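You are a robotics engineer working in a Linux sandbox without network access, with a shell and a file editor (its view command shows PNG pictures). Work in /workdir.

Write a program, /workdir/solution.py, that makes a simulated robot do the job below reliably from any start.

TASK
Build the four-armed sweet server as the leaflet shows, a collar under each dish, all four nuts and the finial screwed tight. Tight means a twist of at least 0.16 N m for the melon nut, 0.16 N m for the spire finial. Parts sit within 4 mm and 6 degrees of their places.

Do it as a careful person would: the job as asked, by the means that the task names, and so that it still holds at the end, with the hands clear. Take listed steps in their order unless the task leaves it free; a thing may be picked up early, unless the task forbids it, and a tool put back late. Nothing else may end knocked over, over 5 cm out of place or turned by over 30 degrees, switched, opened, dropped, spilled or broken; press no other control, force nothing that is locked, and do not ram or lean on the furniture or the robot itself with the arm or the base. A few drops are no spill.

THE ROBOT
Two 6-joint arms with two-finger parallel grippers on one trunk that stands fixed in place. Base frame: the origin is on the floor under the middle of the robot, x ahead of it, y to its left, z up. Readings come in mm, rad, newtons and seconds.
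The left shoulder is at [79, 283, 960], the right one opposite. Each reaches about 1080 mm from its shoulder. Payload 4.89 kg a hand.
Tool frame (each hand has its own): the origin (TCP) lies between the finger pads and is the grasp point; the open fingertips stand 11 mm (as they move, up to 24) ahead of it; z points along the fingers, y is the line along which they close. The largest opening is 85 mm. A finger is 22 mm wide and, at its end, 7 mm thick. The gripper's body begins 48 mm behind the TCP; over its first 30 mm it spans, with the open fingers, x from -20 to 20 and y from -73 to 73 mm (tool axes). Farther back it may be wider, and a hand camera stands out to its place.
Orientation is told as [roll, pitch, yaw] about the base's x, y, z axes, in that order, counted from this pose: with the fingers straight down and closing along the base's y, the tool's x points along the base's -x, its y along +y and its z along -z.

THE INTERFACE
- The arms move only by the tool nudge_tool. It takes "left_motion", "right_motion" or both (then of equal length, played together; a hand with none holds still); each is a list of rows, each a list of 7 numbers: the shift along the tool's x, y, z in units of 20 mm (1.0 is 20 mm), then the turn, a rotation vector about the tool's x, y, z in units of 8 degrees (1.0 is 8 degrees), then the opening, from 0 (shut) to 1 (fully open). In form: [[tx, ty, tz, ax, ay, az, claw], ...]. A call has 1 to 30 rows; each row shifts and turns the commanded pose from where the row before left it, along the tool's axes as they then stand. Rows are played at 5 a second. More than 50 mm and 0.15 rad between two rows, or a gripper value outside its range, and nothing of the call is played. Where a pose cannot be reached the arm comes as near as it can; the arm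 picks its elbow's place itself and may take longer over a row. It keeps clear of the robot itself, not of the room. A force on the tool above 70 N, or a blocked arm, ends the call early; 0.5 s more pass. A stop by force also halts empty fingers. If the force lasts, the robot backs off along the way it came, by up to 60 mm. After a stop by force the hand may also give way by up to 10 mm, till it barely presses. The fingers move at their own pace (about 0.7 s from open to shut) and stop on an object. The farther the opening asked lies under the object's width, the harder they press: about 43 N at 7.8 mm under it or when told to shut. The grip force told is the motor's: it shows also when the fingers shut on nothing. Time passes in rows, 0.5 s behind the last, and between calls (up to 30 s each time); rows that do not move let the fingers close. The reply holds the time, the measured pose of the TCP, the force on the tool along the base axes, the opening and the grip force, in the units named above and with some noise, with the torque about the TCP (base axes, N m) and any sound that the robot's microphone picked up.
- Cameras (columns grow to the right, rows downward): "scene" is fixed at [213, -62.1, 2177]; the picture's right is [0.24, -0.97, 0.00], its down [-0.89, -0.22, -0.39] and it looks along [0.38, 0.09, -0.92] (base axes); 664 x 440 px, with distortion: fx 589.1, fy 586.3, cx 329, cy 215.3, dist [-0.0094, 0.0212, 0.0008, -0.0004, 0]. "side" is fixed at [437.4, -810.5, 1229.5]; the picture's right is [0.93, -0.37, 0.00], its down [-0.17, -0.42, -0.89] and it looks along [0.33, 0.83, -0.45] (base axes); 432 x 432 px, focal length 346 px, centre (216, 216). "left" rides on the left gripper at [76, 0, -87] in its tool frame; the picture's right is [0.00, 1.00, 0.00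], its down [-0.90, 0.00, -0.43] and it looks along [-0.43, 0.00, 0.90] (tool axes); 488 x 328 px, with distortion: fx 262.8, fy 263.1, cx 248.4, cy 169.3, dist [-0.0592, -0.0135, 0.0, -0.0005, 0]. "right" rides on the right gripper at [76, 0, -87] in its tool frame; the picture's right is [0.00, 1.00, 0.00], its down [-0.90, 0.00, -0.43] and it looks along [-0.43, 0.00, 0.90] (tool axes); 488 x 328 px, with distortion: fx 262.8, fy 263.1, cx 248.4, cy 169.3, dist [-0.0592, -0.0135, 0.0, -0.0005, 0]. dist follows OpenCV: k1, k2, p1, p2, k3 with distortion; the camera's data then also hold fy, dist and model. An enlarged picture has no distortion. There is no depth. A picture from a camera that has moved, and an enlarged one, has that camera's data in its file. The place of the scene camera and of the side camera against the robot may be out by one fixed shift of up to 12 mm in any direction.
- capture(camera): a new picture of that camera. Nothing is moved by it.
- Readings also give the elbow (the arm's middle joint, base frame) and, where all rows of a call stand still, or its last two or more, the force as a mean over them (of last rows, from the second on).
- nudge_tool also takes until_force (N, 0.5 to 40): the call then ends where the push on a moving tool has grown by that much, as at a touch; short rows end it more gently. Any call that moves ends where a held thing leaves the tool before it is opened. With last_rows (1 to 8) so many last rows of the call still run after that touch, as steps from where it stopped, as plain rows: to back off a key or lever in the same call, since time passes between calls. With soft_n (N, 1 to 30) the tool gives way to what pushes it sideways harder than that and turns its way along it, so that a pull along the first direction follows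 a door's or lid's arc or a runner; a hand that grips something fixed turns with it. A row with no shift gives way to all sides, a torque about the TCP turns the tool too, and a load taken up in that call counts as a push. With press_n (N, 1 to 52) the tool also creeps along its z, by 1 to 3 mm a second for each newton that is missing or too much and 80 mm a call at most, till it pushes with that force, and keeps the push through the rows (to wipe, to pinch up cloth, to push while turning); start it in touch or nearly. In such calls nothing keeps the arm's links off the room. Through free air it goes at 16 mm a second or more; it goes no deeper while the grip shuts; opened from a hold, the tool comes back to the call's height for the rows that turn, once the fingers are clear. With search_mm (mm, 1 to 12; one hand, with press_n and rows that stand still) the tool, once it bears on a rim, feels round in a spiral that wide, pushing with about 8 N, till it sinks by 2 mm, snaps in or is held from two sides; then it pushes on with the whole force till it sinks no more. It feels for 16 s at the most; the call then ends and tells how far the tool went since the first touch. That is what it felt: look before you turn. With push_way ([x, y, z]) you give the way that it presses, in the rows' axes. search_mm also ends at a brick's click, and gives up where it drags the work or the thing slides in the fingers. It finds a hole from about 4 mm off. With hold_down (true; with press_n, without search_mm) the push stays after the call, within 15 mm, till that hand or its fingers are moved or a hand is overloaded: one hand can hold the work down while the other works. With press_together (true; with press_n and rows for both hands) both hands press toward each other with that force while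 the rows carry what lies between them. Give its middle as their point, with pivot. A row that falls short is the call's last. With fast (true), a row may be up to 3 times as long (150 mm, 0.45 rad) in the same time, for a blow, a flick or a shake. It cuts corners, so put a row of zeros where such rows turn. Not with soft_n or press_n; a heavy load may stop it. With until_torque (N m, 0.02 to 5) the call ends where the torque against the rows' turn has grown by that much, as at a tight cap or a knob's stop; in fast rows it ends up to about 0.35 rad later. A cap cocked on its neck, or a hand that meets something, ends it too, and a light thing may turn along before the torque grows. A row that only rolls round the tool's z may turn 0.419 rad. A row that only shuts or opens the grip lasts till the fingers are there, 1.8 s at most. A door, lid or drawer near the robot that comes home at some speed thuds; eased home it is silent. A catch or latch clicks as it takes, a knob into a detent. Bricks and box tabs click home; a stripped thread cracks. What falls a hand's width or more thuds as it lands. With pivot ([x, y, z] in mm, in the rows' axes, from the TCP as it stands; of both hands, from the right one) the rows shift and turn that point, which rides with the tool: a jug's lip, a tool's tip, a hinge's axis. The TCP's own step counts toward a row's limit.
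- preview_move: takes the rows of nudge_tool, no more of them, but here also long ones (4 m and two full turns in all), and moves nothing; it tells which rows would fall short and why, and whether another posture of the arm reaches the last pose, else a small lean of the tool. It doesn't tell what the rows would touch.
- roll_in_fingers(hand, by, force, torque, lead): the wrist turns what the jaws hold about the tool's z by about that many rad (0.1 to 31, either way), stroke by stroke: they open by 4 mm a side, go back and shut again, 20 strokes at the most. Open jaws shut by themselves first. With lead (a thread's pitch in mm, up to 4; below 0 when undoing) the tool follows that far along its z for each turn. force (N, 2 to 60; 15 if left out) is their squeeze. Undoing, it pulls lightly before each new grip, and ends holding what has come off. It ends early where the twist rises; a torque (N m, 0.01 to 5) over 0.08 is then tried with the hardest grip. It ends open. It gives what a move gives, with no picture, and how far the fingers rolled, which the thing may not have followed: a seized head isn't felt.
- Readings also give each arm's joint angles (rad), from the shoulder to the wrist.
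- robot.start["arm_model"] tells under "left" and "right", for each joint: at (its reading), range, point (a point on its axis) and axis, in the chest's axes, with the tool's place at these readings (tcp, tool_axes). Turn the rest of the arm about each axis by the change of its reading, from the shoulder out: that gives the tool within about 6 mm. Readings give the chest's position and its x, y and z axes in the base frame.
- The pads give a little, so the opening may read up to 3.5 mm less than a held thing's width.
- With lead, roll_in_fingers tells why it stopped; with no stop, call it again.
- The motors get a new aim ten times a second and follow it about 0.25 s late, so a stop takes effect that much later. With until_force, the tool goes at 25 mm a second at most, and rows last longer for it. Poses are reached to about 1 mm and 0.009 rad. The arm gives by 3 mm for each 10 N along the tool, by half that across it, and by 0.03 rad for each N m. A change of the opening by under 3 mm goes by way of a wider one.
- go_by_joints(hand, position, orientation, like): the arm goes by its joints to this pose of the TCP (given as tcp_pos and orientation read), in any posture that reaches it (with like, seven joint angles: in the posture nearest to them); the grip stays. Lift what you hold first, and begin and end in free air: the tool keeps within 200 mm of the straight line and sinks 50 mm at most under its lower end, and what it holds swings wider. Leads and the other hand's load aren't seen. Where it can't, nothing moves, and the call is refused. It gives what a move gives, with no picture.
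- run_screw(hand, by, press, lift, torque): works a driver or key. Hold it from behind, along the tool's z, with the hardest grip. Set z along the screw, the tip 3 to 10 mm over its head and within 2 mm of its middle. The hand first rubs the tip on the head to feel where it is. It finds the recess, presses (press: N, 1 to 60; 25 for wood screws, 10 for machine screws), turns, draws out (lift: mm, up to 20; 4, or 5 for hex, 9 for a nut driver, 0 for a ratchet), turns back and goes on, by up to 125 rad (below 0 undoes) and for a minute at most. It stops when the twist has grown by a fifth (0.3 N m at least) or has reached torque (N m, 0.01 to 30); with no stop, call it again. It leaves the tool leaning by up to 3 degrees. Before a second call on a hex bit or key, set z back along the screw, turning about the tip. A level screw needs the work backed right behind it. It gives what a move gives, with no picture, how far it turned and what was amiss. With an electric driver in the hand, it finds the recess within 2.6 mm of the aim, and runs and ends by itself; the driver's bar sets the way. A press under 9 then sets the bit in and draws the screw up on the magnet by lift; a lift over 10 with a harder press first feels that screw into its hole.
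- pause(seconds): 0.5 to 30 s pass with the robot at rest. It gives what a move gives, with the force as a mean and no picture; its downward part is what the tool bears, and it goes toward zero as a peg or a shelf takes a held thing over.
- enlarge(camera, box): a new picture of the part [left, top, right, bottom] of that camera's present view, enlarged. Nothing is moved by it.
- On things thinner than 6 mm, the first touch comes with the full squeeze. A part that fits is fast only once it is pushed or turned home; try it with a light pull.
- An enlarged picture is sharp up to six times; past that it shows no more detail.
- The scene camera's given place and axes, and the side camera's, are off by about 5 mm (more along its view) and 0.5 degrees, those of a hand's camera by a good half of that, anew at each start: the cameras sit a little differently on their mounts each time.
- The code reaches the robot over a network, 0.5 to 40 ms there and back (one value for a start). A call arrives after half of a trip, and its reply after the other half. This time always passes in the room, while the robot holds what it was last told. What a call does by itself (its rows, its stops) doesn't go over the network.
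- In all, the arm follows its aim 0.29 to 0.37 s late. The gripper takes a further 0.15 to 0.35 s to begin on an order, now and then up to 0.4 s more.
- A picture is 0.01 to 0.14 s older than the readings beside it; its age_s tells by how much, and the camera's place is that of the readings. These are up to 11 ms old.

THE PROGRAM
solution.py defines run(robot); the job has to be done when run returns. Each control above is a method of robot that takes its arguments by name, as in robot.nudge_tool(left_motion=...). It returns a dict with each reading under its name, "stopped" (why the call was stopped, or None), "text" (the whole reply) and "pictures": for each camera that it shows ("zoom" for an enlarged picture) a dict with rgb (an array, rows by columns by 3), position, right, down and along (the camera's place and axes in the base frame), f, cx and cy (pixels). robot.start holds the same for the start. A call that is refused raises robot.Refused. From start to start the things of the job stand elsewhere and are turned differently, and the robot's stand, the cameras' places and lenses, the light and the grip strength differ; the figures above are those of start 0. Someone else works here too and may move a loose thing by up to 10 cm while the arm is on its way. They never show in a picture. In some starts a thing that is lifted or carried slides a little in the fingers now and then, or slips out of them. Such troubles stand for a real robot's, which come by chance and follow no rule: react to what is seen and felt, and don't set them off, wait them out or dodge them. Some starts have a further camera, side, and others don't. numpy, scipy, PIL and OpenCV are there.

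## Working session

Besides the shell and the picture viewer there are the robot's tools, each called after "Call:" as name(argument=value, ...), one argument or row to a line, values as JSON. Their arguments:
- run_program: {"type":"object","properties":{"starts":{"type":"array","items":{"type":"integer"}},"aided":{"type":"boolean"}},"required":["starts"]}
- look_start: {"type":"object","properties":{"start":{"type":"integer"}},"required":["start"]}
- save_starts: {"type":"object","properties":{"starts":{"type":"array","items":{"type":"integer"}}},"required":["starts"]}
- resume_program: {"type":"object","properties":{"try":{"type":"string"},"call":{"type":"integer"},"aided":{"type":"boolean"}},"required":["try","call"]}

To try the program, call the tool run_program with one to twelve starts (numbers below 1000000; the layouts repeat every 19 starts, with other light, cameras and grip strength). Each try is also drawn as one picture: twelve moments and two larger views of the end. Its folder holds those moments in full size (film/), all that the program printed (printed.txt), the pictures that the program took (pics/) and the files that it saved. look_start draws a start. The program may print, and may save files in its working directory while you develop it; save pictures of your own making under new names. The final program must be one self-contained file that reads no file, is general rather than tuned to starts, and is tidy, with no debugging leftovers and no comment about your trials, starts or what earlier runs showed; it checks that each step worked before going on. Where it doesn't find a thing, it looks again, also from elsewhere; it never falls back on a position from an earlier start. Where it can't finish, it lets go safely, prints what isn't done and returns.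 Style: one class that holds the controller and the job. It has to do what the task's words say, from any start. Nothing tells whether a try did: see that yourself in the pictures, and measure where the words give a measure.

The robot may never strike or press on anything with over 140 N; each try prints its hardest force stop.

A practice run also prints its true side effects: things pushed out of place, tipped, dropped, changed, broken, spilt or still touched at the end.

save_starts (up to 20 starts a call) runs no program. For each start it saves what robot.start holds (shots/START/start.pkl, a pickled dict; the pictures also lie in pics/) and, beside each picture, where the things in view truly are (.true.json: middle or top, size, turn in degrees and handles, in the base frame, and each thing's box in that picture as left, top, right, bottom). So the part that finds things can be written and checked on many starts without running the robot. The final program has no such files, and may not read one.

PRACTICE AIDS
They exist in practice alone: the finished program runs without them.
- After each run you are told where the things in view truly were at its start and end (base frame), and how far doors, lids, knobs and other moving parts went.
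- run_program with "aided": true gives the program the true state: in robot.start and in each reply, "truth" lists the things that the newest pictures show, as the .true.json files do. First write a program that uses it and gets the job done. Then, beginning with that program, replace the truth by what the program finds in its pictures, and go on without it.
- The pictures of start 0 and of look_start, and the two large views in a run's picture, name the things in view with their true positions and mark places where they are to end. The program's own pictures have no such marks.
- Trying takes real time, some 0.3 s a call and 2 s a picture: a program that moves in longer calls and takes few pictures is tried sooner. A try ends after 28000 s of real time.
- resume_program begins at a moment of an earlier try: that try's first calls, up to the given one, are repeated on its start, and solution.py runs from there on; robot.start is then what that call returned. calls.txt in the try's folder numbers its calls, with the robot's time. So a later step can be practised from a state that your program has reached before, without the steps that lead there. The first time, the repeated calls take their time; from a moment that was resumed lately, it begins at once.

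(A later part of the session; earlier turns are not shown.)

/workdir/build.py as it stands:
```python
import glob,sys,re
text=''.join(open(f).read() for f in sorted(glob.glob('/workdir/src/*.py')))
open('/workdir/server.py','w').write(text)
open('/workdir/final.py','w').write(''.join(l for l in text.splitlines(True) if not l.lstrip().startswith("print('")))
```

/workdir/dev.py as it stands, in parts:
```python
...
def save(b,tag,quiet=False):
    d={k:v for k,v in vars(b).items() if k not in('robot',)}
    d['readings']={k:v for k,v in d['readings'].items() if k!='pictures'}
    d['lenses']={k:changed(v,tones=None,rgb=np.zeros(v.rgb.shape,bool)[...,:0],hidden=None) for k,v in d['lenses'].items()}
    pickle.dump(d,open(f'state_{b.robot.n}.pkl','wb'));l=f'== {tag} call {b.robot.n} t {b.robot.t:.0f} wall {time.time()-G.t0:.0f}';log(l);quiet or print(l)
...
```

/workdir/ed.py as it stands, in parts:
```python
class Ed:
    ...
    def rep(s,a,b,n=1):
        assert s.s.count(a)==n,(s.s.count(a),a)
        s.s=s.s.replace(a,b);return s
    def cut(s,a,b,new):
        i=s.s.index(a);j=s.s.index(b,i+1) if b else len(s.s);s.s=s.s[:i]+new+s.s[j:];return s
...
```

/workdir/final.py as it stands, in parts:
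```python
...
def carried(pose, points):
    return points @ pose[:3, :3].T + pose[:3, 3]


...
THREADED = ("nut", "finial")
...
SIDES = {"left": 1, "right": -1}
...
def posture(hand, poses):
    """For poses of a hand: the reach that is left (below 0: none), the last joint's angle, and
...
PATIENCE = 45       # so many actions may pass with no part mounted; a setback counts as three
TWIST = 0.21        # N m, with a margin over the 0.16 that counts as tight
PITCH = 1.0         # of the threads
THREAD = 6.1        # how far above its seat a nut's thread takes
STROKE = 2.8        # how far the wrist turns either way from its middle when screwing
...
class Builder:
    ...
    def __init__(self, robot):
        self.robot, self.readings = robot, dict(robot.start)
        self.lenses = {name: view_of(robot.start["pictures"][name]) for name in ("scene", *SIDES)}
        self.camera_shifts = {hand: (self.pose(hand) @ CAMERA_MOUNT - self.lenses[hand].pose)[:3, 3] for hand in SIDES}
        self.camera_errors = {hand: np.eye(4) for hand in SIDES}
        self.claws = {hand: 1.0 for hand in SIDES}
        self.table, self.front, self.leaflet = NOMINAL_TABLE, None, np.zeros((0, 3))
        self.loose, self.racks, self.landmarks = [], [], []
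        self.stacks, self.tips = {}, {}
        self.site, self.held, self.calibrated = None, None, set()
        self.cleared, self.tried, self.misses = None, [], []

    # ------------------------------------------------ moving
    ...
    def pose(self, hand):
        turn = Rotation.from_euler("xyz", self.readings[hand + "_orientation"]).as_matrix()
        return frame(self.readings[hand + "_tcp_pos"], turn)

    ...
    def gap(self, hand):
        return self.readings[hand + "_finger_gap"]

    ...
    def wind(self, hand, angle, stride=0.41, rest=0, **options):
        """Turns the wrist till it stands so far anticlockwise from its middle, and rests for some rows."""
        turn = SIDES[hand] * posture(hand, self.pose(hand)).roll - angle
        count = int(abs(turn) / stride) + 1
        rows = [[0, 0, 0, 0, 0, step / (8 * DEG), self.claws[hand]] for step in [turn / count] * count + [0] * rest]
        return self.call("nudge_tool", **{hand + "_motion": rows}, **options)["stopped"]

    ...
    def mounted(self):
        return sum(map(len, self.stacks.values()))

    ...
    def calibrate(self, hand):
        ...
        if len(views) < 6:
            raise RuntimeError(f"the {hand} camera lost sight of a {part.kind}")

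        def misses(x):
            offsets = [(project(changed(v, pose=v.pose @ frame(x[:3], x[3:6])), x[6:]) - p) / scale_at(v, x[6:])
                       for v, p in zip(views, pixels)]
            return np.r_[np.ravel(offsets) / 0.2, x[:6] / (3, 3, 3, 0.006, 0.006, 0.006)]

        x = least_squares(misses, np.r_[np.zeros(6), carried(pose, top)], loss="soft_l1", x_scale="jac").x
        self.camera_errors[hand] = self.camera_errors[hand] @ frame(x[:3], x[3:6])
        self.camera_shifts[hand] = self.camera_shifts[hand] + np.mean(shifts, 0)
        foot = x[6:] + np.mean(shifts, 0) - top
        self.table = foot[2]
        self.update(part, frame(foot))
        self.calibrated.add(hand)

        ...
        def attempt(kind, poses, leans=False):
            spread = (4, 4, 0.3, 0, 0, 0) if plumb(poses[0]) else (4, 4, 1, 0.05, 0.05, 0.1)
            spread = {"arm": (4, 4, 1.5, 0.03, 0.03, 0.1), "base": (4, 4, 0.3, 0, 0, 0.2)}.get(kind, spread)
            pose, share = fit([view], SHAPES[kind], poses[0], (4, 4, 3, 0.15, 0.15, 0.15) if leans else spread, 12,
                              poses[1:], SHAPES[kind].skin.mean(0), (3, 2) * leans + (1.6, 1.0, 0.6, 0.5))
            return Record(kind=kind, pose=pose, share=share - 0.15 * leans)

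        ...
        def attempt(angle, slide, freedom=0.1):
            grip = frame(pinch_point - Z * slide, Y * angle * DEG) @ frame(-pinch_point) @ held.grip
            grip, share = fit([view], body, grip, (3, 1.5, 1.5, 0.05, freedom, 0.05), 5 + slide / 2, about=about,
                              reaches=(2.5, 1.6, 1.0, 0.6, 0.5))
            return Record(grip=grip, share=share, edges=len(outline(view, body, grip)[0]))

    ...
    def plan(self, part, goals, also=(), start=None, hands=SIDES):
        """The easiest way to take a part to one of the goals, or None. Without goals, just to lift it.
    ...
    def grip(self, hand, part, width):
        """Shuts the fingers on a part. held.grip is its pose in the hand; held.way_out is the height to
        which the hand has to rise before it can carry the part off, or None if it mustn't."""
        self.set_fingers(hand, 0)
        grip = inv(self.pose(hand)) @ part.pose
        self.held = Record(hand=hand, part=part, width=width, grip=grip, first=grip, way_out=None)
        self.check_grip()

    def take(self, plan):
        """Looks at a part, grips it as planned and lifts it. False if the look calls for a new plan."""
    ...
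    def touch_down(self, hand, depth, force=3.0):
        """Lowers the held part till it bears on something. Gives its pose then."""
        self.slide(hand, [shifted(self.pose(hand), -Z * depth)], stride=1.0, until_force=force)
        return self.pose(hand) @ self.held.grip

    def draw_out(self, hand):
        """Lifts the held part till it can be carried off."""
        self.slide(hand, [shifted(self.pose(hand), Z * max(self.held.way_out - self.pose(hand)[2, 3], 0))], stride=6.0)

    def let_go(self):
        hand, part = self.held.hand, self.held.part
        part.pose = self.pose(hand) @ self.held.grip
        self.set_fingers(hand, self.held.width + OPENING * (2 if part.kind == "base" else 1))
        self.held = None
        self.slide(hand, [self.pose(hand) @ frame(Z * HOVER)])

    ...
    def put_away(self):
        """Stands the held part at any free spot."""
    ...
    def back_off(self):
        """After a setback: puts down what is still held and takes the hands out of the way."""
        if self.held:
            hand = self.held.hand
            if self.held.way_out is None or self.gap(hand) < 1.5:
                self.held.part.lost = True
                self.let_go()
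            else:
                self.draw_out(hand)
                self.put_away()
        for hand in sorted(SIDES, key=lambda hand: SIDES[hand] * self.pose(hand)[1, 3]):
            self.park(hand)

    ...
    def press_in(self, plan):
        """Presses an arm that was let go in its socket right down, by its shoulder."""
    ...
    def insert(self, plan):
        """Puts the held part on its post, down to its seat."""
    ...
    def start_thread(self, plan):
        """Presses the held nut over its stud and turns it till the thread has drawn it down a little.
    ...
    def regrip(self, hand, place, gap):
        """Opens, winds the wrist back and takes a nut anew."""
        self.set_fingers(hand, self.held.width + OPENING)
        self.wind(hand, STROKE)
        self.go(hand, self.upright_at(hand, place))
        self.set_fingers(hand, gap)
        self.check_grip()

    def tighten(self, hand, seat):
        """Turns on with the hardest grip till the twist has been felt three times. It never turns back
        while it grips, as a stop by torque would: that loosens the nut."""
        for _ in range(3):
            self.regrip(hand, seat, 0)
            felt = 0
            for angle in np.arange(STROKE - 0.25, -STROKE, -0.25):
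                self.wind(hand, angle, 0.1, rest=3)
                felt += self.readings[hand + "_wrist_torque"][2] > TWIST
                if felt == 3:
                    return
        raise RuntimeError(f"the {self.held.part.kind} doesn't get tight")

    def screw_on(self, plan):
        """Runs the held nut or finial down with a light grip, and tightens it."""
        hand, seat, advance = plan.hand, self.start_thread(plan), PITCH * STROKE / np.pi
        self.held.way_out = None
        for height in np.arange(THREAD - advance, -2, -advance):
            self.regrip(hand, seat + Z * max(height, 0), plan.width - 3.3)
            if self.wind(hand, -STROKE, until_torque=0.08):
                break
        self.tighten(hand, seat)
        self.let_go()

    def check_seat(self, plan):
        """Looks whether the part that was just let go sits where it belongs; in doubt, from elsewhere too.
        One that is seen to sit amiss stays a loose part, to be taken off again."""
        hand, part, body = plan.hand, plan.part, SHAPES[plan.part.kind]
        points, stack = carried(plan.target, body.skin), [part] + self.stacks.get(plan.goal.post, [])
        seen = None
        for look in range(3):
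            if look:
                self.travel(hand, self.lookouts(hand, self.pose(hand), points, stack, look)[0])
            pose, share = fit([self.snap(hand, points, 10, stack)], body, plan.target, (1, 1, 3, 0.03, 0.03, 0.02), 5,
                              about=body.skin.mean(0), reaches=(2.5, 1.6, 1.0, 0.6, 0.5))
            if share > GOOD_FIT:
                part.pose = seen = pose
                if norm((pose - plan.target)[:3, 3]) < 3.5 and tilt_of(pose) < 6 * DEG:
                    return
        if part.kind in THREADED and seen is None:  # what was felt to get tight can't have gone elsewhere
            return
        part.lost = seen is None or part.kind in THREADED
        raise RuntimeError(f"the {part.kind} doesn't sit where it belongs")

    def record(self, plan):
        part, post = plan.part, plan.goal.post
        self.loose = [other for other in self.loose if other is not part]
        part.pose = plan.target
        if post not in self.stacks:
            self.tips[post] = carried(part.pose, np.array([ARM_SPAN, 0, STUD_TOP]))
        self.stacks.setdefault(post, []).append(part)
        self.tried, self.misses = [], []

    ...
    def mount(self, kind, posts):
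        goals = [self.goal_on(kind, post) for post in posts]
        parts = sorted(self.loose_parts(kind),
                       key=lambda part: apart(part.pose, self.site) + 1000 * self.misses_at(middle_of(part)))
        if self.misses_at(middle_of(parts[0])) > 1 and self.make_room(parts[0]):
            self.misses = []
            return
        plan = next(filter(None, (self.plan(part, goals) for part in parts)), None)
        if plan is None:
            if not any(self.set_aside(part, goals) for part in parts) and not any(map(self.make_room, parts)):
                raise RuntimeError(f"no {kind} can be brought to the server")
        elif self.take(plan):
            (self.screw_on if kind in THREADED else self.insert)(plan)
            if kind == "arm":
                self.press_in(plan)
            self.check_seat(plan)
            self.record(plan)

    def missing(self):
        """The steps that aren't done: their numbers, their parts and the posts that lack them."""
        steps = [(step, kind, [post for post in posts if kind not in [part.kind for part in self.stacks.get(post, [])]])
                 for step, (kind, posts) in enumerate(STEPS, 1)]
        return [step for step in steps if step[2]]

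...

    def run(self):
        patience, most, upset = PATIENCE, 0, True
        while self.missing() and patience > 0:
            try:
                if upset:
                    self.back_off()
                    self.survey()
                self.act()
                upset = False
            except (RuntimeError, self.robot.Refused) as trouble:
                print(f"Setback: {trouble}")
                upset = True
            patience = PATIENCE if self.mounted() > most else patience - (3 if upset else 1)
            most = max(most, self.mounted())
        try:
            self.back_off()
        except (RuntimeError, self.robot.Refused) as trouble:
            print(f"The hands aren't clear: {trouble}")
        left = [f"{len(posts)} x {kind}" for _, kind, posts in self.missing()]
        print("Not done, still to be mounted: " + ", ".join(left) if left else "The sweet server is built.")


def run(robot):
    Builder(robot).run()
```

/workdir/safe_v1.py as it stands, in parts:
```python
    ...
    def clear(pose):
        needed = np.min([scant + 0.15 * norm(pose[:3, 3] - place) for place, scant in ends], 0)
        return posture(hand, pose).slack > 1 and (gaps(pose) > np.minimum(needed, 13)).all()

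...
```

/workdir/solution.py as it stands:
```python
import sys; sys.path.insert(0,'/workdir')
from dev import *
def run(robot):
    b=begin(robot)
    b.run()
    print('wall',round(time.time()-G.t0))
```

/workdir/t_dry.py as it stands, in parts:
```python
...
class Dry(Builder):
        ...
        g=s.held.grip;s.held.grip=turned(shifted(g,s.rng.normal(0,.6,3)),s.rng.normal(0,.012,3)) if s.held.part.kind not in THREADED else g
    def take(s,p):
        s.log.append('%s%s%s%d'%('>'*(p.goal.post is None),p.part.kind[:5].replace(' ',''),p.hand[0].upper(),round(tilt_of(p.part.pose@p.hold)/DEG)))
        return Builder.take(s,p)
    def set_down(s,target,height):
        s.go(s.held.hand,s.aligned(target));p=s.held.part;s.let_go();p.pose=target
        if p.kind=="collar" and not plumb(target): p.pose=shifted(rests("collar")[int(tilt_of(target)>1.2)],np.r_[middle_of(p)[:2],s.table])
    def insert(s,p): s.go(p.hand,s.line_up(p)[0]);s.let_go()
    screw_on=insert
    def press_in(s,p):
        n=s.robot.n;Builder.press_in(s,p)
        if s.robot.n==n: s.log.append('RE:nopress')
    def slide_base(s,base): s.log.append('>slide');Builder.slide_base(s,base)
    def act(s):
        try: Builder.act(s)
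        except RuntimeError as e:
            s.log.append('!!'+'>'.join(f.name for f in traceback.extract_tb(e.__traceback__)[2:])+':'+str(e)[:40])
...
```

```bash
cd /workdir; python - <<'EOF'
from ed import Ed
with Ed('src/e_builder.py') as e:
    e.rep('''TWIST = 0.21        # N m, with a margin over the 0.16 that counts as tight
''','''TIGHT = 0.16        # N m
TWIST_NOISE = 0.02  # N m
''')
    e.rep('''        self.cleared, self.tried, self.misses = None, [], []
''','''        self.cleared, self.tried, self.misses, self.slack = None, [], [], []
''')
    e.rep('''        x = least_squares(misses, np.r_[np.zeros(6), carried(pose, top)], loss="soft_l1", x_scale="jac").x
''','''        x = least_squares(misses, np.r_[np.zeros(6), carried(pose, top)], loss="soft_l1", x_scale="jac").x
        if abs(misses(x)[:-6]).mean() > 1.1:
            raise RuntimeError(f"the {hand} camera's views of a {part.kind} don't agree")
''')
    e.rep('''grip=grip, first=grip, way_out=None)''','''grip=grip, first=grip, way_out=None, setbacks=0)''')
    e.cut('''        """After a setback: puts down what is still held''','''        for hand in sorted(SIDES, key=lambda hand: SIDES[hand] * self''','''        """After a setback: puts down what is still held and takes the hands out of the way. What can't be
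        carried to a free spot is lowered where it is."""
        if self.held:
            hand, self.held.setbacks = self.held.hand, self.held.setbacks + 1
            aloft = self.held.way_out is not None and self.gap(hand) > 1.5
            if aloft and self.held.setbacks <= PUT_AWAY_TRIES:
                self.draw_out(hand)
                self.put_away()
            else:
                if aloft:
                    self.touch_down(hand, self.pose(hand)[2, 3] - self.table)
                self.held.part.lost = True
                self.let_go()
''')
    e.rep('''TIGHT = 0.16 ''','''PUT_AWAY_TRIES = 3
TIGHT = 0.16 ''')
    e.cut('''    def tighten(self''','''    def check_seat''','''    def tighten(self, hand, seat):
        """Turns on with the hardest grip. The fingers ride over the nut's ribs, so the twist comes and goes:
        it is tight once the readings have passed the mark by far more than their noise. True if they did.
        It never turns back while it grips, as a stop by torque would: that loosens the nut."""
        surplus = 0
        for _ in range(4):
            self.regrip(hand, seat, 0)
            for angle in np.arange(STROKE - 0.25, -STROKE, -0.25):
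                self.wind(hand, angle, 0.1, rest=3)
                print('twist', round(angle, 2), self.readings[hand + "_wrist_torque"], self.readings[hand + "_gripper_force"])
                excess = self.readings[hand + "_wrist_torque"][2] - TIGHT
                surplus += max(excess, 0)
                if surplus > 10 * TWIST_NOISE and excess > 1.2 * TWIST_NOISE:
                    return True
        return False

    def screw_on(self, plan):
        """Runs the held nut or finial down with a light grip, and tightens it. From then on it stays on
        the server, but it counts as slack unless it got tight, and not before it reached its seat."""
        hand, seat, advance = plan.hand, self.start_thread(plan), PITCH * STROKE / np.pi
        self.held.way_out = None
        for height in np.arange(THREAD - advance, -2, -advance):
            self.regrip(hand, seat + Z * max(height, 0), plan.width - 3.3)
            if self.wind(hand, -STROKE, until_torque=0.08):
                break
        print('left', height, SIDES[hand] * posture(hand, self.pose(hand)).roll)
        self.record(plan)
        self.slack.append(plan.part.kind)
        if self.tighten(hand, seat) and height < 3:
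            self.slack.pop()
        self.let_go()

''')
    e.rep('''        if part.kind in THREADED and seen is None:  # what was felt to get tight can't have gone elsewhere
            return
        part.lost = seen is None or part.kind in THREADED
''','''        part.lost = seen is None
''')
    e.rep('''        elif self.take(plan):
            (self.screw_on if kind in THREADED else self.insert)(plan)
            if kind == "arm":
                self.press_in(plan)
            self.check_seat(plan)
            self.record(plan)
''','''        elif self.take(plan):
            (self.screw_on if kind in THREADED else self.put_on)(plan)
''')
    e.rep('''    def record(self, plan):
''','''    def put_on(self, plan):
        self.insert(plan)
        if plan.part.kind == "arm":
            self.press_in(plan)
        self.check_seat(plan)
        self.record(plan)

    def record(self, plan):
''')
    e.cut('''    def run(self):
        patience''','''

def run(robot)''','''    def attempt(self, *steps):
        """True if the steps went through without a setback."""
        try:
            for step in steps:
                step()
        except (RuntimeError, ValueError, self.robot.Refused) as trouble:
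            print(f"Setback: {trouble}")
            return False
        return True

    def run(self):
        patience, most, fine = PATIENCE, 0, False
        while self.missing() and patience > 0:
            fine = self.attempt(self.act) if fine else self.attempt(self.back_off, self.survey, self.act)
            patience = PATIENCE if self.mounted() > most else patience - (1 if fine else 3)
            most = max(most, self.mounted())
        if not any(self.attempt(self.back_off) for _ in range(PUT_AWAY_TRIES + 2)):
            print("The hands aren't clear.")
        left = [f"{len(posts)} x {kind} to be mounted" for _, kind, posts in self.missing()]
        left += [f"{count} x {kind} not tight" for kind, count in Counter(self.slack).items()]
        print("Not done: " + ", ".join(left) if left else "The sweet server is built.")
''')
EOF
sed -i 's/    screw_on=insert/    def screw_on(s,p): s.insert(p);s.record(p)/' t_dry.py; python build.py; tail -12 t_dry.py; python t_dry.py 12; tail -32 final.py; grep -n "^!! twist" runs/042_start50/log.txt | head -3;  grep -h "^!! left" runs/0[34]*/log.txt | awk '{printf "%.1f\n",$3}' | sort | uniq -c
```

```text
        except RuntimeError as e:
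            s.log.append('!!'+'>'.join(f.name for f in traceback.extract_tb(e.__traceback__)[2:])+':'+str(e)[:40])
            if not hasattr(s,'dumped'): s.dumped=1;pickle.dump({k:v for k,v in vars(s).items() if k!='robot'},open(f'/tmp/dry{s.n}.pkl','wb'))
            if sum(l[:2]=='!!' for l in s.log)>3: raise SystemExit
            raise
server.print=lambda *a:None
if __name__=='__main__':
  for n in map(int,sys.argv[1:]):
    t=time.process_time();b=Dry(n)
    try: b.run()
    except SystemExit: pass
    print(n,'FAIL' if b.missing() else 'ok','cpu%.0f'%(time.process_time()-t),'calls',b.robot.n,'rows%.0f'%b.robot.rows,'shifts',sum(l[0]=='>' for l in b.log),' '.join(l for l in b.log if l[:2] in('!!','RE') or (b.missing() and l[0]=='>')),flush=True)
12 ok cpu34 calls 435 rows1884 shifts 3 
            self.calibrate(min(set(SIDES) - self.calibrated))
        elif not self.stacks:
            self.stand_base()
        elif self.cleared == step or not self.clear_way(step):
            self.cleared = step
            self.mount(kind, posts)

    def attempt(self, *steps):
        """True if the steps went through without a setback."""
        try:
            for step in steps:
                step()
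        except (RuntimeError, ValueError, self.robot.Refused) as trouble:
            print(f"Setback: {trouble}")
            return False
        return True

    def run(self):
        patience, most, fine = PATIENCE, 0, False
        while self.missing() and patience > 0:
            fine = self.attempt(self.act) if fine else self.attempt(self.back_off, self.survey, self.act)
            patience = PATIENCE if self.mounted() > most else patience - (1 if fine else 3)
            most = max(most, self.mounted())
        if not any(self.attempt(self.back_off) for _ in range(PUT_AWAY_TRIES + 2)):
            print("The hands aren't clear.")
        left = [f"{len(posts)} x {kind} to be mounted" for _, kind, posts in self.missing()]
        left += [f"{count} x {kind} not tight" for kind, count in Counter(self.slack).items()]
        print("Not done: " + ", ".join(left) if left else "The sweet server is built.")


def run(robot):
    Builder(robot).run()
689:!! twist 2.55 [0.05, 0.03, 0.08] 24.7
691:!! twist 2.3 [0.01, 0.03, 0.18] 24.5
693:!! twist 2.05 [-0.01, -0.07, 0.09] 25.3
      1 -0.1
      1 0.7
     79 0.8
      2 0.9
      1 1.2
      1 2.3
```

```bash
cd /workdir; ls runs/042_start51 | grep -v "^fit\|^state" | head -20; sed -n 100,104p runs/042_start51/calls.txt | cut -c1-400; ls runs/042_start51/pics | head -5; ls runs/042_start51/pics | wc -l; df -h /workdir | tail -1
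```

```text
calls.txt
film
film.png
log.txt
pics
pre_4.pkl
printed.txt
scene_4.pkl
solution.py
survey_4.jpg
100 162.5 s nudge_tool
101 163.7 s nudge_tool
102 164.5 s go_by_joints
103 164.6 s enlarge
104 167.8 s nudge_tool
000_left.json
000_left.png
000_right.json
000_right.png
000_scene.json
354
/dev/vda        252G  5.9G   76G   8% /
```

```bash
cd /workdir; cp final.py solution.py; cp final.py safe_v3.py; grep -c "print(" solution.py
```

```text
4
```

Call:
run_program(
  starts=[69,52,54,55],
)

```text
start 69: the program ran to its end; ended at 1389 s after 945 calls; force stops 0; side effects: none; picture: runs/043_start69/film.png
truly, at the start (base frame, mm): sweet server base middle [801.0, 5.0, 825.0], turned -84.0 degrees; scroll arm middle [925.0, -242.0, 764.0], turned 7.0 degrees; leaf collar middle [621.0, 3.0, 745.0], turned 119.0 degrees; small sweet dish middle [935.0, 223.0, 750.0], turned -44.0 degrees; scroll arm middle [908.0, -477.0, 764.0], turned -18.0 degrees; leaf collar middle [740.0, 480.0, 745.0], turned 102.0 degrees; small sweet dish middle [756.0, 380.0, 750.0], turned 176.0 degrees; scroll arm middle [678.0, -218.0, 764.0], turned 2.0 degrees; leaf collar middle [645.0, 200.0, 745.0], turned 0.0 degrees; small sweet dish middle [780.0, 170.0, 750.0], turned 12.0 degrees; scroll arm middle [874.0, -398.0, 766.0], turned 0.0 degrees; leaf collar middle [637.0, 331.0, 745.0], turned 135.0 degrees; small sweet dish middle [1100.0, 370.0, 750.0], turned -167.0 degrees; flanged column middle [673.0, 95.0, 777.0], turned 6.0 degrees; leaf collar middle [946.0, 11.0, 745.0], turned 62.0 degrees; large sweet dish middle [729.0, -469.0, 750.0], turned 1.0 degrees
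truly, at the end (base frame, mm): sweet server base middle [675.0, 41.0, 825.0], turned -91.0 degrees; scroll arm middle [604.0, 42.0, 808.0], turned 179.0 degrees; leaf collar middle [559.0, 43.0, 817.0], turned 119.0 degrees; small sweet dish middle [791.0, 41.0, 832.0], turned -58.0 degrees; scroll arm middle [674.0, -30.0, 808.0], turned -91.0 degrees; leaf collar middle [675.0, 42.0, 895.0], turned 72.0 degrees; small sweet dish middle [674.0, -76.0, 832.0], turned 131.0 degrees; scroll arm middle [676.0, 112.0, 808.0], turned 89.0 degrees; leaf collar middle [674.0, -74.0, 817.0], turned 31.0 degrees; small sweet dish middle [676.0, 158.0, 832.0], turned 12.0 degrees; scroll arm middle [746.0, 41.0, 808.0], turned -1.0 degrees; leaf collar middle [791.0, 40.0, 817.0], turned 105.0 degrees; small sweet dish middle [558.0, 43.0, 832.0], turned 104.0 degrees; flanged column middle [675.0, 42.0, 852.0], turned 6.0 degrees; leaf collar middle [676.0, 157.0, 817.0], turned 77.0 degrees; large sweet dish middle [674.0, 41.0, 910.0], turned 46.0 degrees
The sweet server is built.

start 52: the program ran to its end; ended at 1533 s after 1017 calls; force stops 0; side effects: none; picture: runs/043_start52/film.png
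truly, at the start (base frame, mm): sweet server base middle [914.0, -230.0, 825.0], turned -160.0 degrees; scroll arm middle [692.0, -285.0, 764.0], turned -167.0 degrees; leaf collar middle [619.0, 197.0, 745.0], turned 131.0 degrees; small sweet dish middle [781.0, -1.0, 750.0], turned 145.0 degrees; scroll arm middle [707.0, -389.0, 764.0], turned 13.0 degrees; leaf collar middle [735.0, 119.0, 745.0], turned -171.0 degrees; small sweet dish middle [928.0, 123.0, 750.0], turned -63.0 degrees; scroll arm middle [724.0, -509.0, 764.0], turned -39.0 degrees; leaf collar middle [624.0, 297.0, 745.0], turned -34.0 degrees; small sweet dish middle [616.0, -79.0, 750.0], turned -16.0 degrees; scroll arm middle [971.0, -357.0, 764.0], turned 10.0 degrees; leaf collar middle [915.0, -52.0, 745.0], turned -117.0 degrees; small sweet dish middle [834.0, 264.0, 750.0], turned 100.0 degrees; flanged column middle [777.0, -133.0, 777.0], turned 95.0 degrees; leaf collar middle [711.0, -217.0, 745.0], turned 84.0 degrees; large sweet dish middle [687.0, -668.0, 750.0], turned 145.0 degrees
truly, at the end (base frame, mm): sweet server base middle [707.0, -40.0, 825.0], turned -164.0 degrees; scroll arm middle [727.0, -108.0, 808.0], turned -74.0 degrees; leaf collar middle [819.0, -9.0, 817.0], turned 146.0 degrees; small sweet dish middle [595.0, -72.0, 832.0], turned -179.0 degrees; scroll arm middle [639.0, -60.0, 808.0], turned -164.0 degrees; leaf collar middle [595.0, -72.0, 817.0], turned 159.0 degrees; small sweet dish middle [675.0, 72.0, 832.0], turned -64.0 degrees; scroll arm middle [687.0, 28.0, 808.0], turned 106.0 degrees; leaf collar middle [707.0, -40.0, 895.0], turned -53.0 degrees; small sweet dish middle [819.0, -8.0, 832.0], turned -3.0 degrees; scroll arm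 middle [775.0, -20.0, 808.0], turned 16.0 degrees; leaf collar middle [739.0, -151.0, 817.0], turned -117.0 degrees; small sweet dish middle [739.0, -152.0, 832.0], turned 55.0 degrees; flanged column middle [707.0, -39.0, 852.0], turned 94.0 degrees; leaf collar middle [675.0, 72.0, 817.0], turned 85.0 degrees; large sweet dish middle [707.0, -40.0, 910.0], turned -169.0 degrees
Setback: the small dish isn't between the fingers
The sweet server is built.

start 54: the program ran to its end; ended at 1789 s after 1160 calls; force stops 0; side effects: none; picture: runs/043_start54/film.png
truly, at the start (base frame, mm): sweet server base middle [800.0, 100.0, 825.0], turned -90.0 degrees; scroll arm middle [658.0, -101.0, 764.0], turned -6.0 degrees; leaf collar middle [688.0, 448.0, 745.0], turned -16.0 degrees; small sweet dish middle [905.0, 583.0, 750.0], turned -137.0 degrees; scroll arm middle [991.0, 164.0, 764.0], turned 84.0 degrees; leaf collar middle [676.0, 153.0, 745.0], turned -99.0 degrees; small sweet dish middle [777.0, 387.0, 750.0], turned -2.0 degrees; scroll arm middle [707.0, -420.0, 764.0], turned -160.0 degrees; leaf collar middle [767.0, 280.0, 745.0], turned -168.0 degrees; small sweet dish middle [657.0, 258.0, 750.0], turned -35.0 degrees; scroll arm middle [952.0, -249.0, 764.0], turned -89.0 degrees; leaf collar middle [936.0, 120.0, 745.0], turned 24.0 degrees; small sweet dish middle [916.0, 344.0, 750.0], turned -53.0 degrees; flanged column middle [710.0, -32.0, 777.0], turned -129.0 degrees; leaf collar middle [942.0, 228.0, 745.0], turned 88.0 degrees; large sweet dish middle [694.0, -213.0, 750.0], turned -110.0 degrees
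truly, at the end (base frame, mm): sweet server base middle [657.0, 101.0, 825.0], turned -92.0 degrees; scroll arm middle [586.0, 104.0, 808.0], turned 178.0 degrees; leaf collar middle [657.0, 102.0, 895.0], turned -39.0 degrees; small sweet dish middle [652.0, -15.0, 832.0], turned 178.0 degrees; scroll arm middle [728.0, 98.0, 808.0], turned -2.0 degrees; leaf collar middle [652.0, -15.0, 817.0], turned -159.0 degrees; small sweet dish middle [541.0, 107.0, 832.0], turned -20.0 degrees; scroll arm middle [660.0, 173.0, 808.0], turned 88.0 degrees; leaf collar middle [541.0, 107.0, 817.0], turned 176.0 degrees; small sweet dish middle [774.0, 97.0, 832.0], turned -50.0 degrees; scroll arm middle [654.0, 30.0, 808.0], turned -92.0 degrees; leaf collar middle [662.0, 217.0, 817.0], turned 38.0 degrees; small sweet dish middle [662.0, 218.0, 832.0], turned -53.0 degrees; flanged column middle [658.0, 102.0, 852.0], turned -129.0 degrees; leaf collar middle [773.0, 97.0, 817.0], turned 57.0 degrees; large sweet dish middle [658.0, 101.0, 910.0], turned -81.0 degrees
The sweet server is built.

start 55: the program ran to its end; ended at 1419 s after 919 calls; force stops 0; side effects: none; picture: runs/043_start55/film.png
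truly, at the start (base frame, mm): sweet server base middle [802.0, 100.0, 825.0], turned 0.0 degrees; scroll arm middle [757.0, -115.0, 764.0], turned -11.0 degrees; leaf collar middle [630.0, 588.0, 745.0], turned 87.0 degrees; small sweet dish middle [767.0, 378.0, 750.0], turned 177.0 degrees; scroll arm middle [932.0, -287.0, 764.0], turned 122.0 degrees; leaf collar middle [754.0, 216.0, 745.0], turned 121.0 degrees; small sweet dish middle [734.0, 523.0, 750.0], turned -119.0 degrees; scroll arm middle [591.0, -306.0, 764.0], turned -66.0 degrees; leaf collar middle [805.0, -34.0, 745.0], turned 106.0 degrees; small sweet dish middle [639.0, 305.0, 750.0], turned 132.0 degrees; scroll arm middle [584.0, -134.0, 764.0], turned 90.0 degrees; leaf collar middle [861.0, 329.0, 745.0], turned -78.0 degrees; small sweet dish middle [1082.0, 389.0, 750.0], turned -86.0 degrees; flanged column middle [622.0, 193.0, 777.0], turned -10.0 degrees; leaf collar middle [954.0, -16.0, 745.0], turned 76.0 degrees; large sweet dish middle [728.0, -389.0, 750.0], turned 23.0 degrees
truly, at the end (base frame, mm): sweet server base middle [679.0, 79.0, 825.0], turned 4.0 degrees; scroll arm middle [608.0, 74.0, 808.0], turned -176.0 degrees; leaf collar middle [679.0, 79.0, 895.0], turned 42.0 degrees; small sweet dish middle [562.0, 71.0, 832.0], turned 147.0 degrees; scroll arm middle [750.0, 83.0, 808.0], turned 4.0 degrees; leaf collar middle [687.0, -37.0, 817.0], turned 106.0 degrees; small sweet dish middle [673.0, 194.0, 832.0], turned -148.0 degrees; scroll arm middle [684.0, 8.0, 808.0], turned -86.0 degrees; leaf collar middle [563.0, 72.0, 817.0], turned 105.0 degrees; small sweet dish middle [796.0, 85.0, 832.0], turned 115.0 degrees; scroll arm middle [675.0, 150.0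, 808.0], turned 94.0 degrees; leaf collar middle [795.0, 85.0, 817.0], turned -93.0 degrees; small sweet dish middle [687.0, -38.0, 832.0], turned -40.0 degrees; flanged column middle [679.0, 79.0, 852.0], turned -10.0 degrees; leaf collar middle [672.0, 194.0, 817.0], turned 93.0 degrees; large sweet dish middle [679.0, 79.0, 910.0], turned 69.0 degrees
The sweet server is built.
```

```bash
cd /workdir; ls runs/043_start54/film; python - <<'EOF'
from PIL import Image
ims=[Image.open(f'runs/043_start{s}/film.png').crop((0,600,1280,1000)) for s in (69,52,54,55)]
out=Image.new('RGB',(1280,1600))
for i,m in enumerate(ims): out.paste(m,(0,400*i))
out.save('/tmp/ends.png')
EOF
```

```text
00_0s.png
01_69s.png
02_127s.png
03_186s.png
04_293s.png
05_404s.png
06_623s.png
07_856s.png
08_1054s.png
09_1234s.png
10_1530s.png
11_1789s.png
```

View /tmp/ends.png

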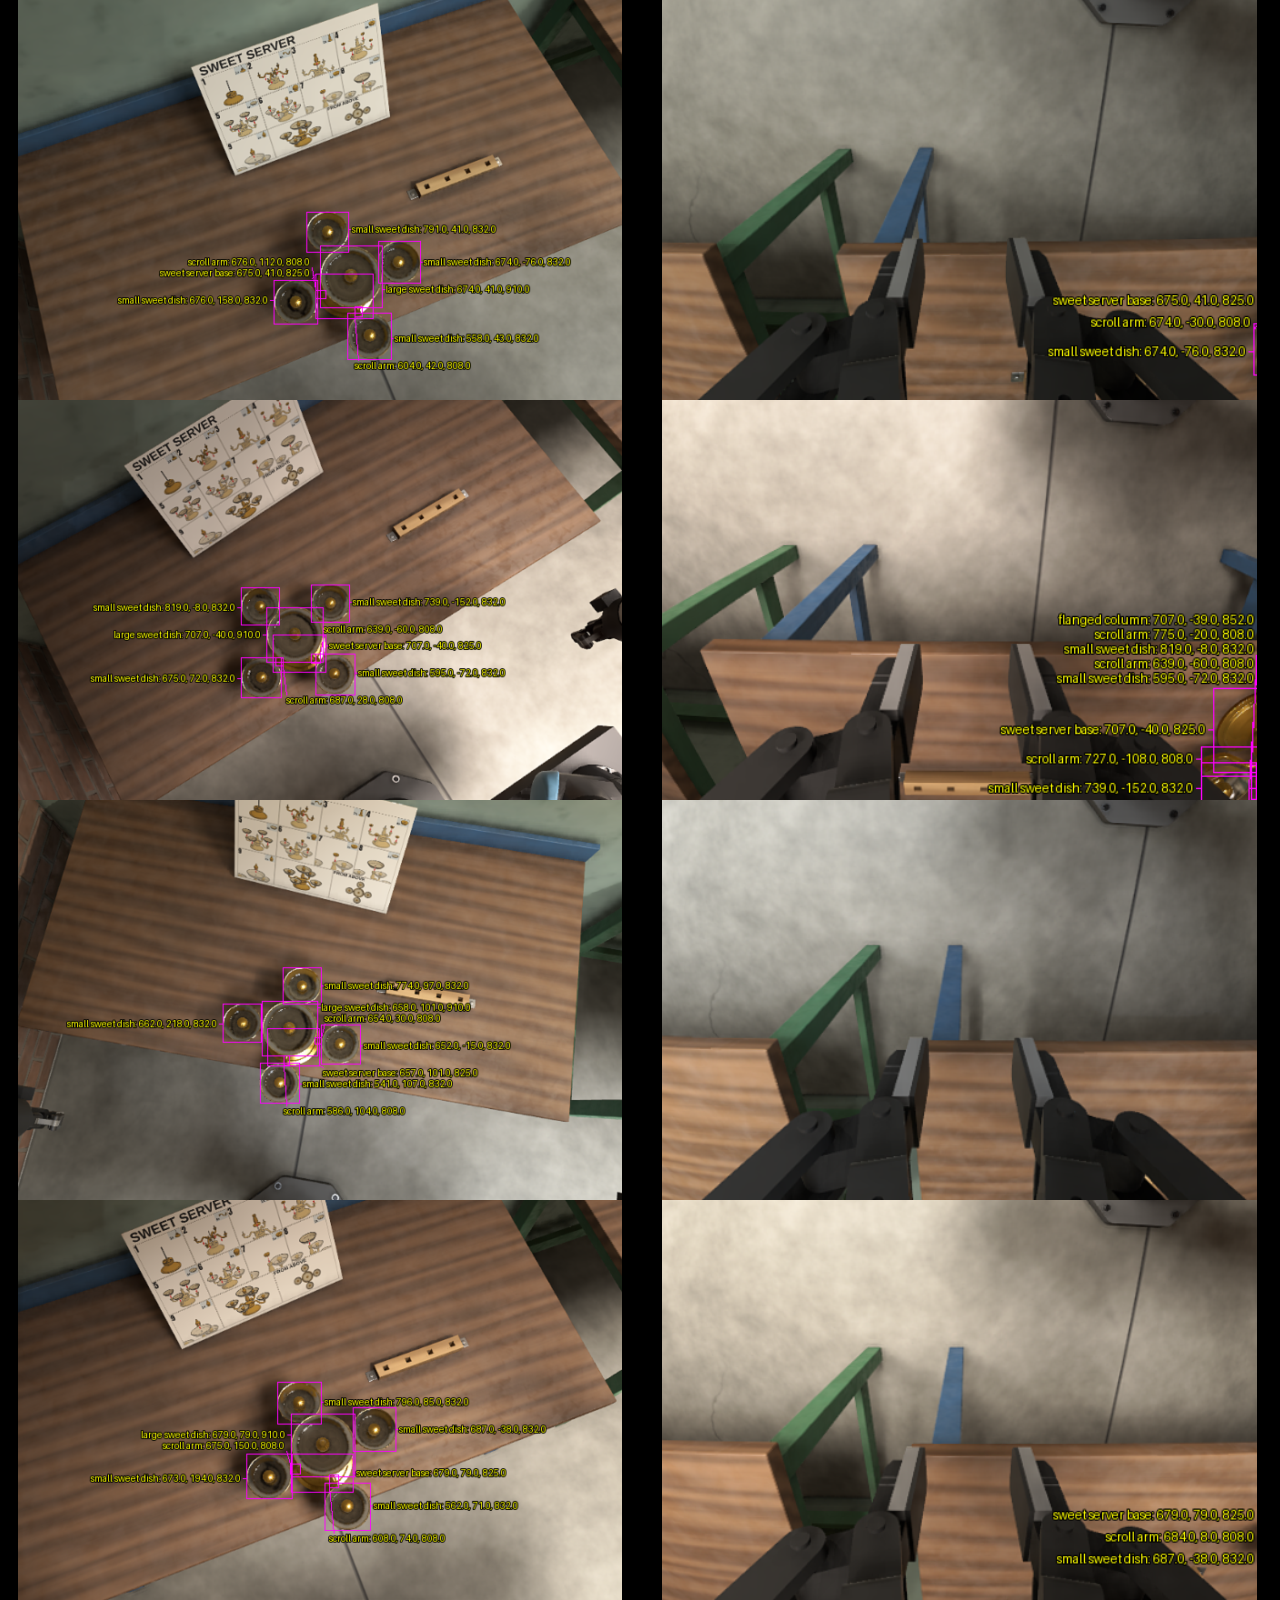

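Call:
run_program(
  starts=[190,213,234,256],
)

```text
start 190: the program ran to its end; ended at 1754 s after 1216 calls; force stops 0; side effects: none; picture: runs/044_start190/film.png
truly, at the start (base frame, mm): sweet server base middle [910.0, 14.0, 825.0], turned -93.0 degrees; scroll arm middle [1014.0, -152.0, 764.0], turned 8.0 degrees; leaf collar middle [779.0, 239.0, 745.0], turned 106.0 degrees; small sweet dish middle [690.0, 115.0, 750.0], turned 83.0 degrees; scroll arm middle [596.0, 132.0, 764.0], turned 96.0 degrees; leaf collar middle [637.0, 388.0, 745.0], turned -149.0 degrees; small sweet dish middle [805.0, 565.0, 750.0], turned -139.0 degrees; scroll arm middle [1038.0, -339.0, 764.0], turned 29.0 degrees; leaf collar middle [768.0, 364.0, 745.0], turned 22.0 degrees; small sweet dish middle [668.0, 276.0, 750.0], turned -32.0 degrees; scroll arm middle [600.0, -111.0, 764.0], turned 104.0 degrees; leaf collar middle [857.0, 250.0, 745.0], turned -41.0 degrees; small sweet dish middle [963.0, 487.0, 750.0], turned -86.0 degrees; flanged column middle [793.0, -5.0, 777.0], turned 94.0 degrees; leaf collar middle [725.0, 0.0, 745.0], turned -163.0 degrees; large sweet dish middle [697.0, -349.0, 750.0], turned 3.0 degrees
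truly, at the end (base frame, mm): sweet server base middle [718.0, 17.0, 825.0], turned -92.0 degrees; scroll arm middle [716.0, -54.0, 808.0], turned -92.0 degrees; leaf collar middle [723.0, 133.0, 817.0], turned 97.0 degrees; small sweet dish middle [715.0, -100.0, 832.0], turned 99.0 degrees; scroll arm middle [647.0, 20.0, 808.0], turned 178.0 degrees; leaf collar middle [718.0, 17.0, 895.0], turned -175.0 degrees; small sweet dish middle [835.0, 14.0, 832.0], turned 164.0 degrees; scroll arm middle [789.0, 15.0, 808.0], turned -2.0 degrees; leaf collar middle [834.0, 14.0, 817.0], turned -8.0 degrees; small sweet dish middle [601.0, 21.0, 832.0], turned -64.0 degrees; scroll arm middle [720.0, 88.0, 808.0], turned 88.0 degrees; leaf collar middle [602.0, 21.0, 817.0], turned -71.0 degrees; small sweet dish middle [722.0, 134.0, 832.0], turned -116.0 degrees; flanged column middle [718.0, 17.0, 852.0], turned 97.0 degrees; leaf collar middle [715.0, -98.0, 817.0], turned 172.0 degrees; large sweet dish middle [718.0, 18.0, 910.0], turned 32.0 degrees
Setback: the left arm was stopped: stopped in row 12 (left hand): the held thing left the tool; the commanded pose is now the measured one
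Setback: the finial won't go onto its stud
The sweet server is built.

start 213: the program ran to its end; ended at 1838 s after 906 calls; force stops 0; side effects: none; picture: runs/044_start213/film.png
truly, at the start (base frame, mm): sweet server base middle [756.0, 11.0, 825.0], turned -74.0 degrees; scroll arm middle [926.0, -257.0, 764.0], turned -61.0 degrees; leaf collar middle [650.0, 460.0, 745.0], turned 117.0 degrees; small sweet dish middle [858.0, 251.0, 750.0], turned -139.0 degrees; scroll arm middle [665.0, -170.0, 764.0], turned 100.0 degrees; leaf collar middle [911.0, 405.0, 745.0], turned 71.0 degrees; small sweet dish middle [757.0, 393.0, 750.0], turned 152.0 degrees; scroll arm middle [874.0, -343.0, 766.0], turned 0.0 degrees; leaf collar middle [910.0, 153.0, 745.0], turned -88.0 degrees; small sweet dish middle [679.0, 243.0, 750.0], turned 139.0 degrees; scroll arm middle [1036.0, -477.0, 764.0], turned -19.0 degrees; leaf collar middle [617.0, -6.0, 745.0], turned -77.0 degrees; small sweet dish middle [1078.0, 375.0, 750.0], turned 89.0 degrees; flanged column middle [961.0, -86.0, 777.0], turned -1.0 degrees; leaf collar middle [747.0, -107.0, 745.0], turned 23.0 degrees; large sweet dish middle [702.0, -393.0, 750.0], turned -88.0 degrees
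truly, at the end (base frame, mm): sweet server base middle [725.0, 17.0, 825.0], turned -98.0 degrees; scroll arm middle [715.0, -54.0, 808.0], turned -98.0 degrees; leaf collar middle [650.0, 460.0, 745.0], turned 117.0 degrees; small sweet dish middle [858.0, 251.0, 750.0], turned -139.0 degrees; scroll arm middle [655.0, 27.0, 808.0], turned 172.0 degrees; leaf collar middle [911.0, 405.0, 745.0], turned 71.0 degrees; small sweet dish middle [757.0, 393.0, 750.0], turned 152.0 degrees; scroll arm middle [735.0, 87.0, 808.0], turned 82.0 degrees; leaf collar middle [910.0, 153.0, 745.0], turned -88.0 degrees; small sweet dish middle [679.0, 243.0, 750.0], turned 139.0 degrees; scroll arm middle [795.0, 7.0, 787.0], turned -7.0 degrees; leaf collar middle [617.0, -6.0, 745.0], turned -77.0 degrees; small sweet dish middle [1078.0, 375.0, 750.0], turned 89.0 degrees; flanged column middle [961.0, -86.0, 777.0], turned -1.0 degrees; leaf collar middle [747.0, -107.0, 745.0], turned 23.0 degrees; large sweet dish middle [702.0, -393.0, 750.0], turned -88.0 degrees
Setback: the arm doesn't sit where it belongs
Not found: arm
Setback: no arm is in sight
Not found: arm
Setback: no arm is in sight
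Not found: arm
Setback: no arm is in sight
Not found: arm
Setback: no arm is in sight
Not found: arm
Setback: no arm is in sight
Not found: arm
Setback: no arm is in sight
Not found: arm
Setback: no arm is in sight
Not found: arm
Setback: no arm is in sight
Not found: arm
Setback: no arm is in sight
Not found: arm
Setback: no arm is in sight
Not found: arm
Setback: no arm is in sight
Not found: arm
Setback: no arm is in sight
Not found: arm
Setback: no arm is in sight
Not found: arm
Setback: no arm is in sight
Not done: 1 x arm to be mounted, 1 x column to be mounted, 4 x collar to be mounted, 4 x small dish to be mounted, 4 x nut to be mounted, 1 x collar to be mounted, 1 x large dish to be mounted, 1 x finial to be mounted

start 234: the program ran to its end; ended at 1565 s after 1068 calls; force stops 0; side effects: none; picture: runs/044_start234/film.png
truly, at the start (base frame, mm): sweet server base middle [867.0, 60.0, 825.0], turned 63.0 degrees; scroll arm middle [1001.0, -170.0, 764.0], turned 1.0 degrees; leaf collar middle [676.0, 226.0, 745.0], turned -171.0 degrees; small sweet dish middle [849.0, 312.0, 750.0], turned 26.0 degrees; scroll arm middle [1003.0, -270.0, 764.0], turned -174.0 degrees; leaf collar middle [966.0, 377.0, 745.0], turned -168.0 degrees; small sweet dish middle [797.0, 503.0, 750.0], turned 144.0 degrees; scroll arm middle [1005.0, -71.0, 764.0], turned 73.0 degrees; leaf collar middle [739.0, 366.0, 745.0], turned 16.0 degrees; small sweet dish middle [693.0, 132.0, 750.0], turned 4.0 degrees; scroll arm middle [928.0, -414.0, 749.0], turned -76.0 degrees; leaf collar middle [682.0, 309.0, 745.0], turned -119.0 degrees; small sweet dish middle [969.0, 505.0, 750.0], turned -51.0 degrees; flanged column middle [678.0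, -223.0, 777.0], turned -93.0 degrees; leaf collar middle [845.0, 194.0, 745.0], turned 171.0 degrees; large sweet dish middle [728.0, -351.0, 750.0], turned 60.0 degrees
truly, at the end (base frame, mm): sweet server base middle [713.0, 105.0, 825.0], turned 29.0 degrees; scroll arm middle [679.0, 167.0, 808.0], turned 119.0 degrees; leaf collar middle [612.0, 50.0, 817.0], turned 130.0 degrees; small sweet dish middle [815.0, 162.0, 832.0], turned 11.0 degrees; scroll arm middle [651.0, 71.0, 808.0], turned -151.0 degrees; leaf collar middle [713.0, 106.0, 895.0], turned -173.0 degrees; small sweet dish middle [770.0, 3.0, 832.0], turned 115.0 degrees; scroll arm middle [775.0, 140.0, 808.0], turned 29.0 degrees; leaf collar middle [656.0, 207.0, 817.0], turned 9.0 degrees; small sweet dish middle [611.0, 50.0, 832.0], turned 18.0 degrees; scroll arm middle [747.0, 43.0, 808.0], turned -61.0 degrees; leaf collar middle [769.0, 4.0, 817.0], turned -127.0 degrees; small sweet dish middle [657.0, 207.0, 832.0], turned -66.0 degrees; flanged column middle [713.0, 105.0, 852.0], turned -65.0 degrees; leaf collar middle [814.0, 161.0, 817.0], turned 109.0 degrees; large sweet dish middle [712.0, 104.0, 910.0], turned 90.0 degrees
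The sweet server is built.

start 256: the program ran to its end; ended at 1463 s after 995 calls; force stops 0; side effects: none; picture: runs/044_start256/film.png
truly, at the start (base frame, mm): sweet server base middle [804.0, -65.0, 825.0], turned 59.0 degrees; scroll arm middle [874.0, -333.0, 766.0], turned 0.0 degrees; leaf collar middle [669.0, 260.0, 745.0], turned 99.0 degrees; small sweet dish middle [789.0, 193.0, 750.0], turned -93.0 degrees; scroll arm middle [874.0, -388.0, 766.0], turned 0.0 degrees; leaf collar middle [818.0, 103.0, 745.0], turned 165.0 degrees; small sweet dish middle [761.0, 313.0, 750.0], turned -3.0 degrees; scroll arm middle [1041.0, -476.0, 764.0], turned 171.0 degrees; leaf collar middle [912.0, 215.0, 745.0], turned -169.0 degrees; small sweet dish middle [662.0, 102.0, 750.0], turned -91.0 degrees; scroll arm middle [924.0, -569.0, 764.0], turned -40.0 degrees; leaf collar middle [1031.0, 61.0, 745.0], turned -112.0 degrees; small sweet dish middle [941.0, 353.0, 750.0], turned 91.0 degrees; flanged column middle [944.0, -218.0, 777.0], turned 70.0 degrees; leaf collar middle [926.0, -48.0, 745.0], turned -88.0 degrees; large sweet dish middle [693.0, -560.0, 750.0], turned 140.0 degrees
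truly, at the end (base frame, mm): sweet server base middle [694.0, -21.0, 825.0], turned 60.0 degrees; scroll arm middle [730.0, 41.0, 808.0], turned 60.0 degrees; leaf collar middle [635.0, -121.0, 817.0], turned 70.0 degrees; small sweet dish middle [753.0, 80.0, 832.0], turned -81.0 degrees; scroll arm middle [756.0, -56.0, 808.0], turned -30.0 degrees; leaf collar middle [753.0, 79.0, 817.0], turned 164.0 degrees; small sweet dish middle [595.0, 38.0, 832.0], turned -34.0 degrees; scroll arm middle [633.0, 15.0, 808.0], turned 150.0 degrees; leaf collar middle [795.0, -79.0, 817.0], turned -167.0 degrees; small sweet dish middle [795.0, -79.0, 832.0], turned -107.0 degrees; scroll arm middle [659.0, -82.0, 808.0], turned -120.0 degrees; leaf collar middle [694.0, -20.0, 895.0], turned -113.0 degrees; small sweet dish middle [635.0, -122.0, 832.0], turned 61.0 degrees; flanged column middle [694.0, -20.0, 852.0], turned 82.0 degrees; leaf collar middle [595.0, 37.0, 817.0], turned -103.0 degrees; large sweet dish middle [694.0, -20.0, 910.0], turned -175.0 degrees
Setback: the small dish isn't where it was
Setback: the left arm was stopped: stopped in row 9 (left hand): the held thing left the tool; the commanded pose is now the measured one
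The sweet server is built.
```

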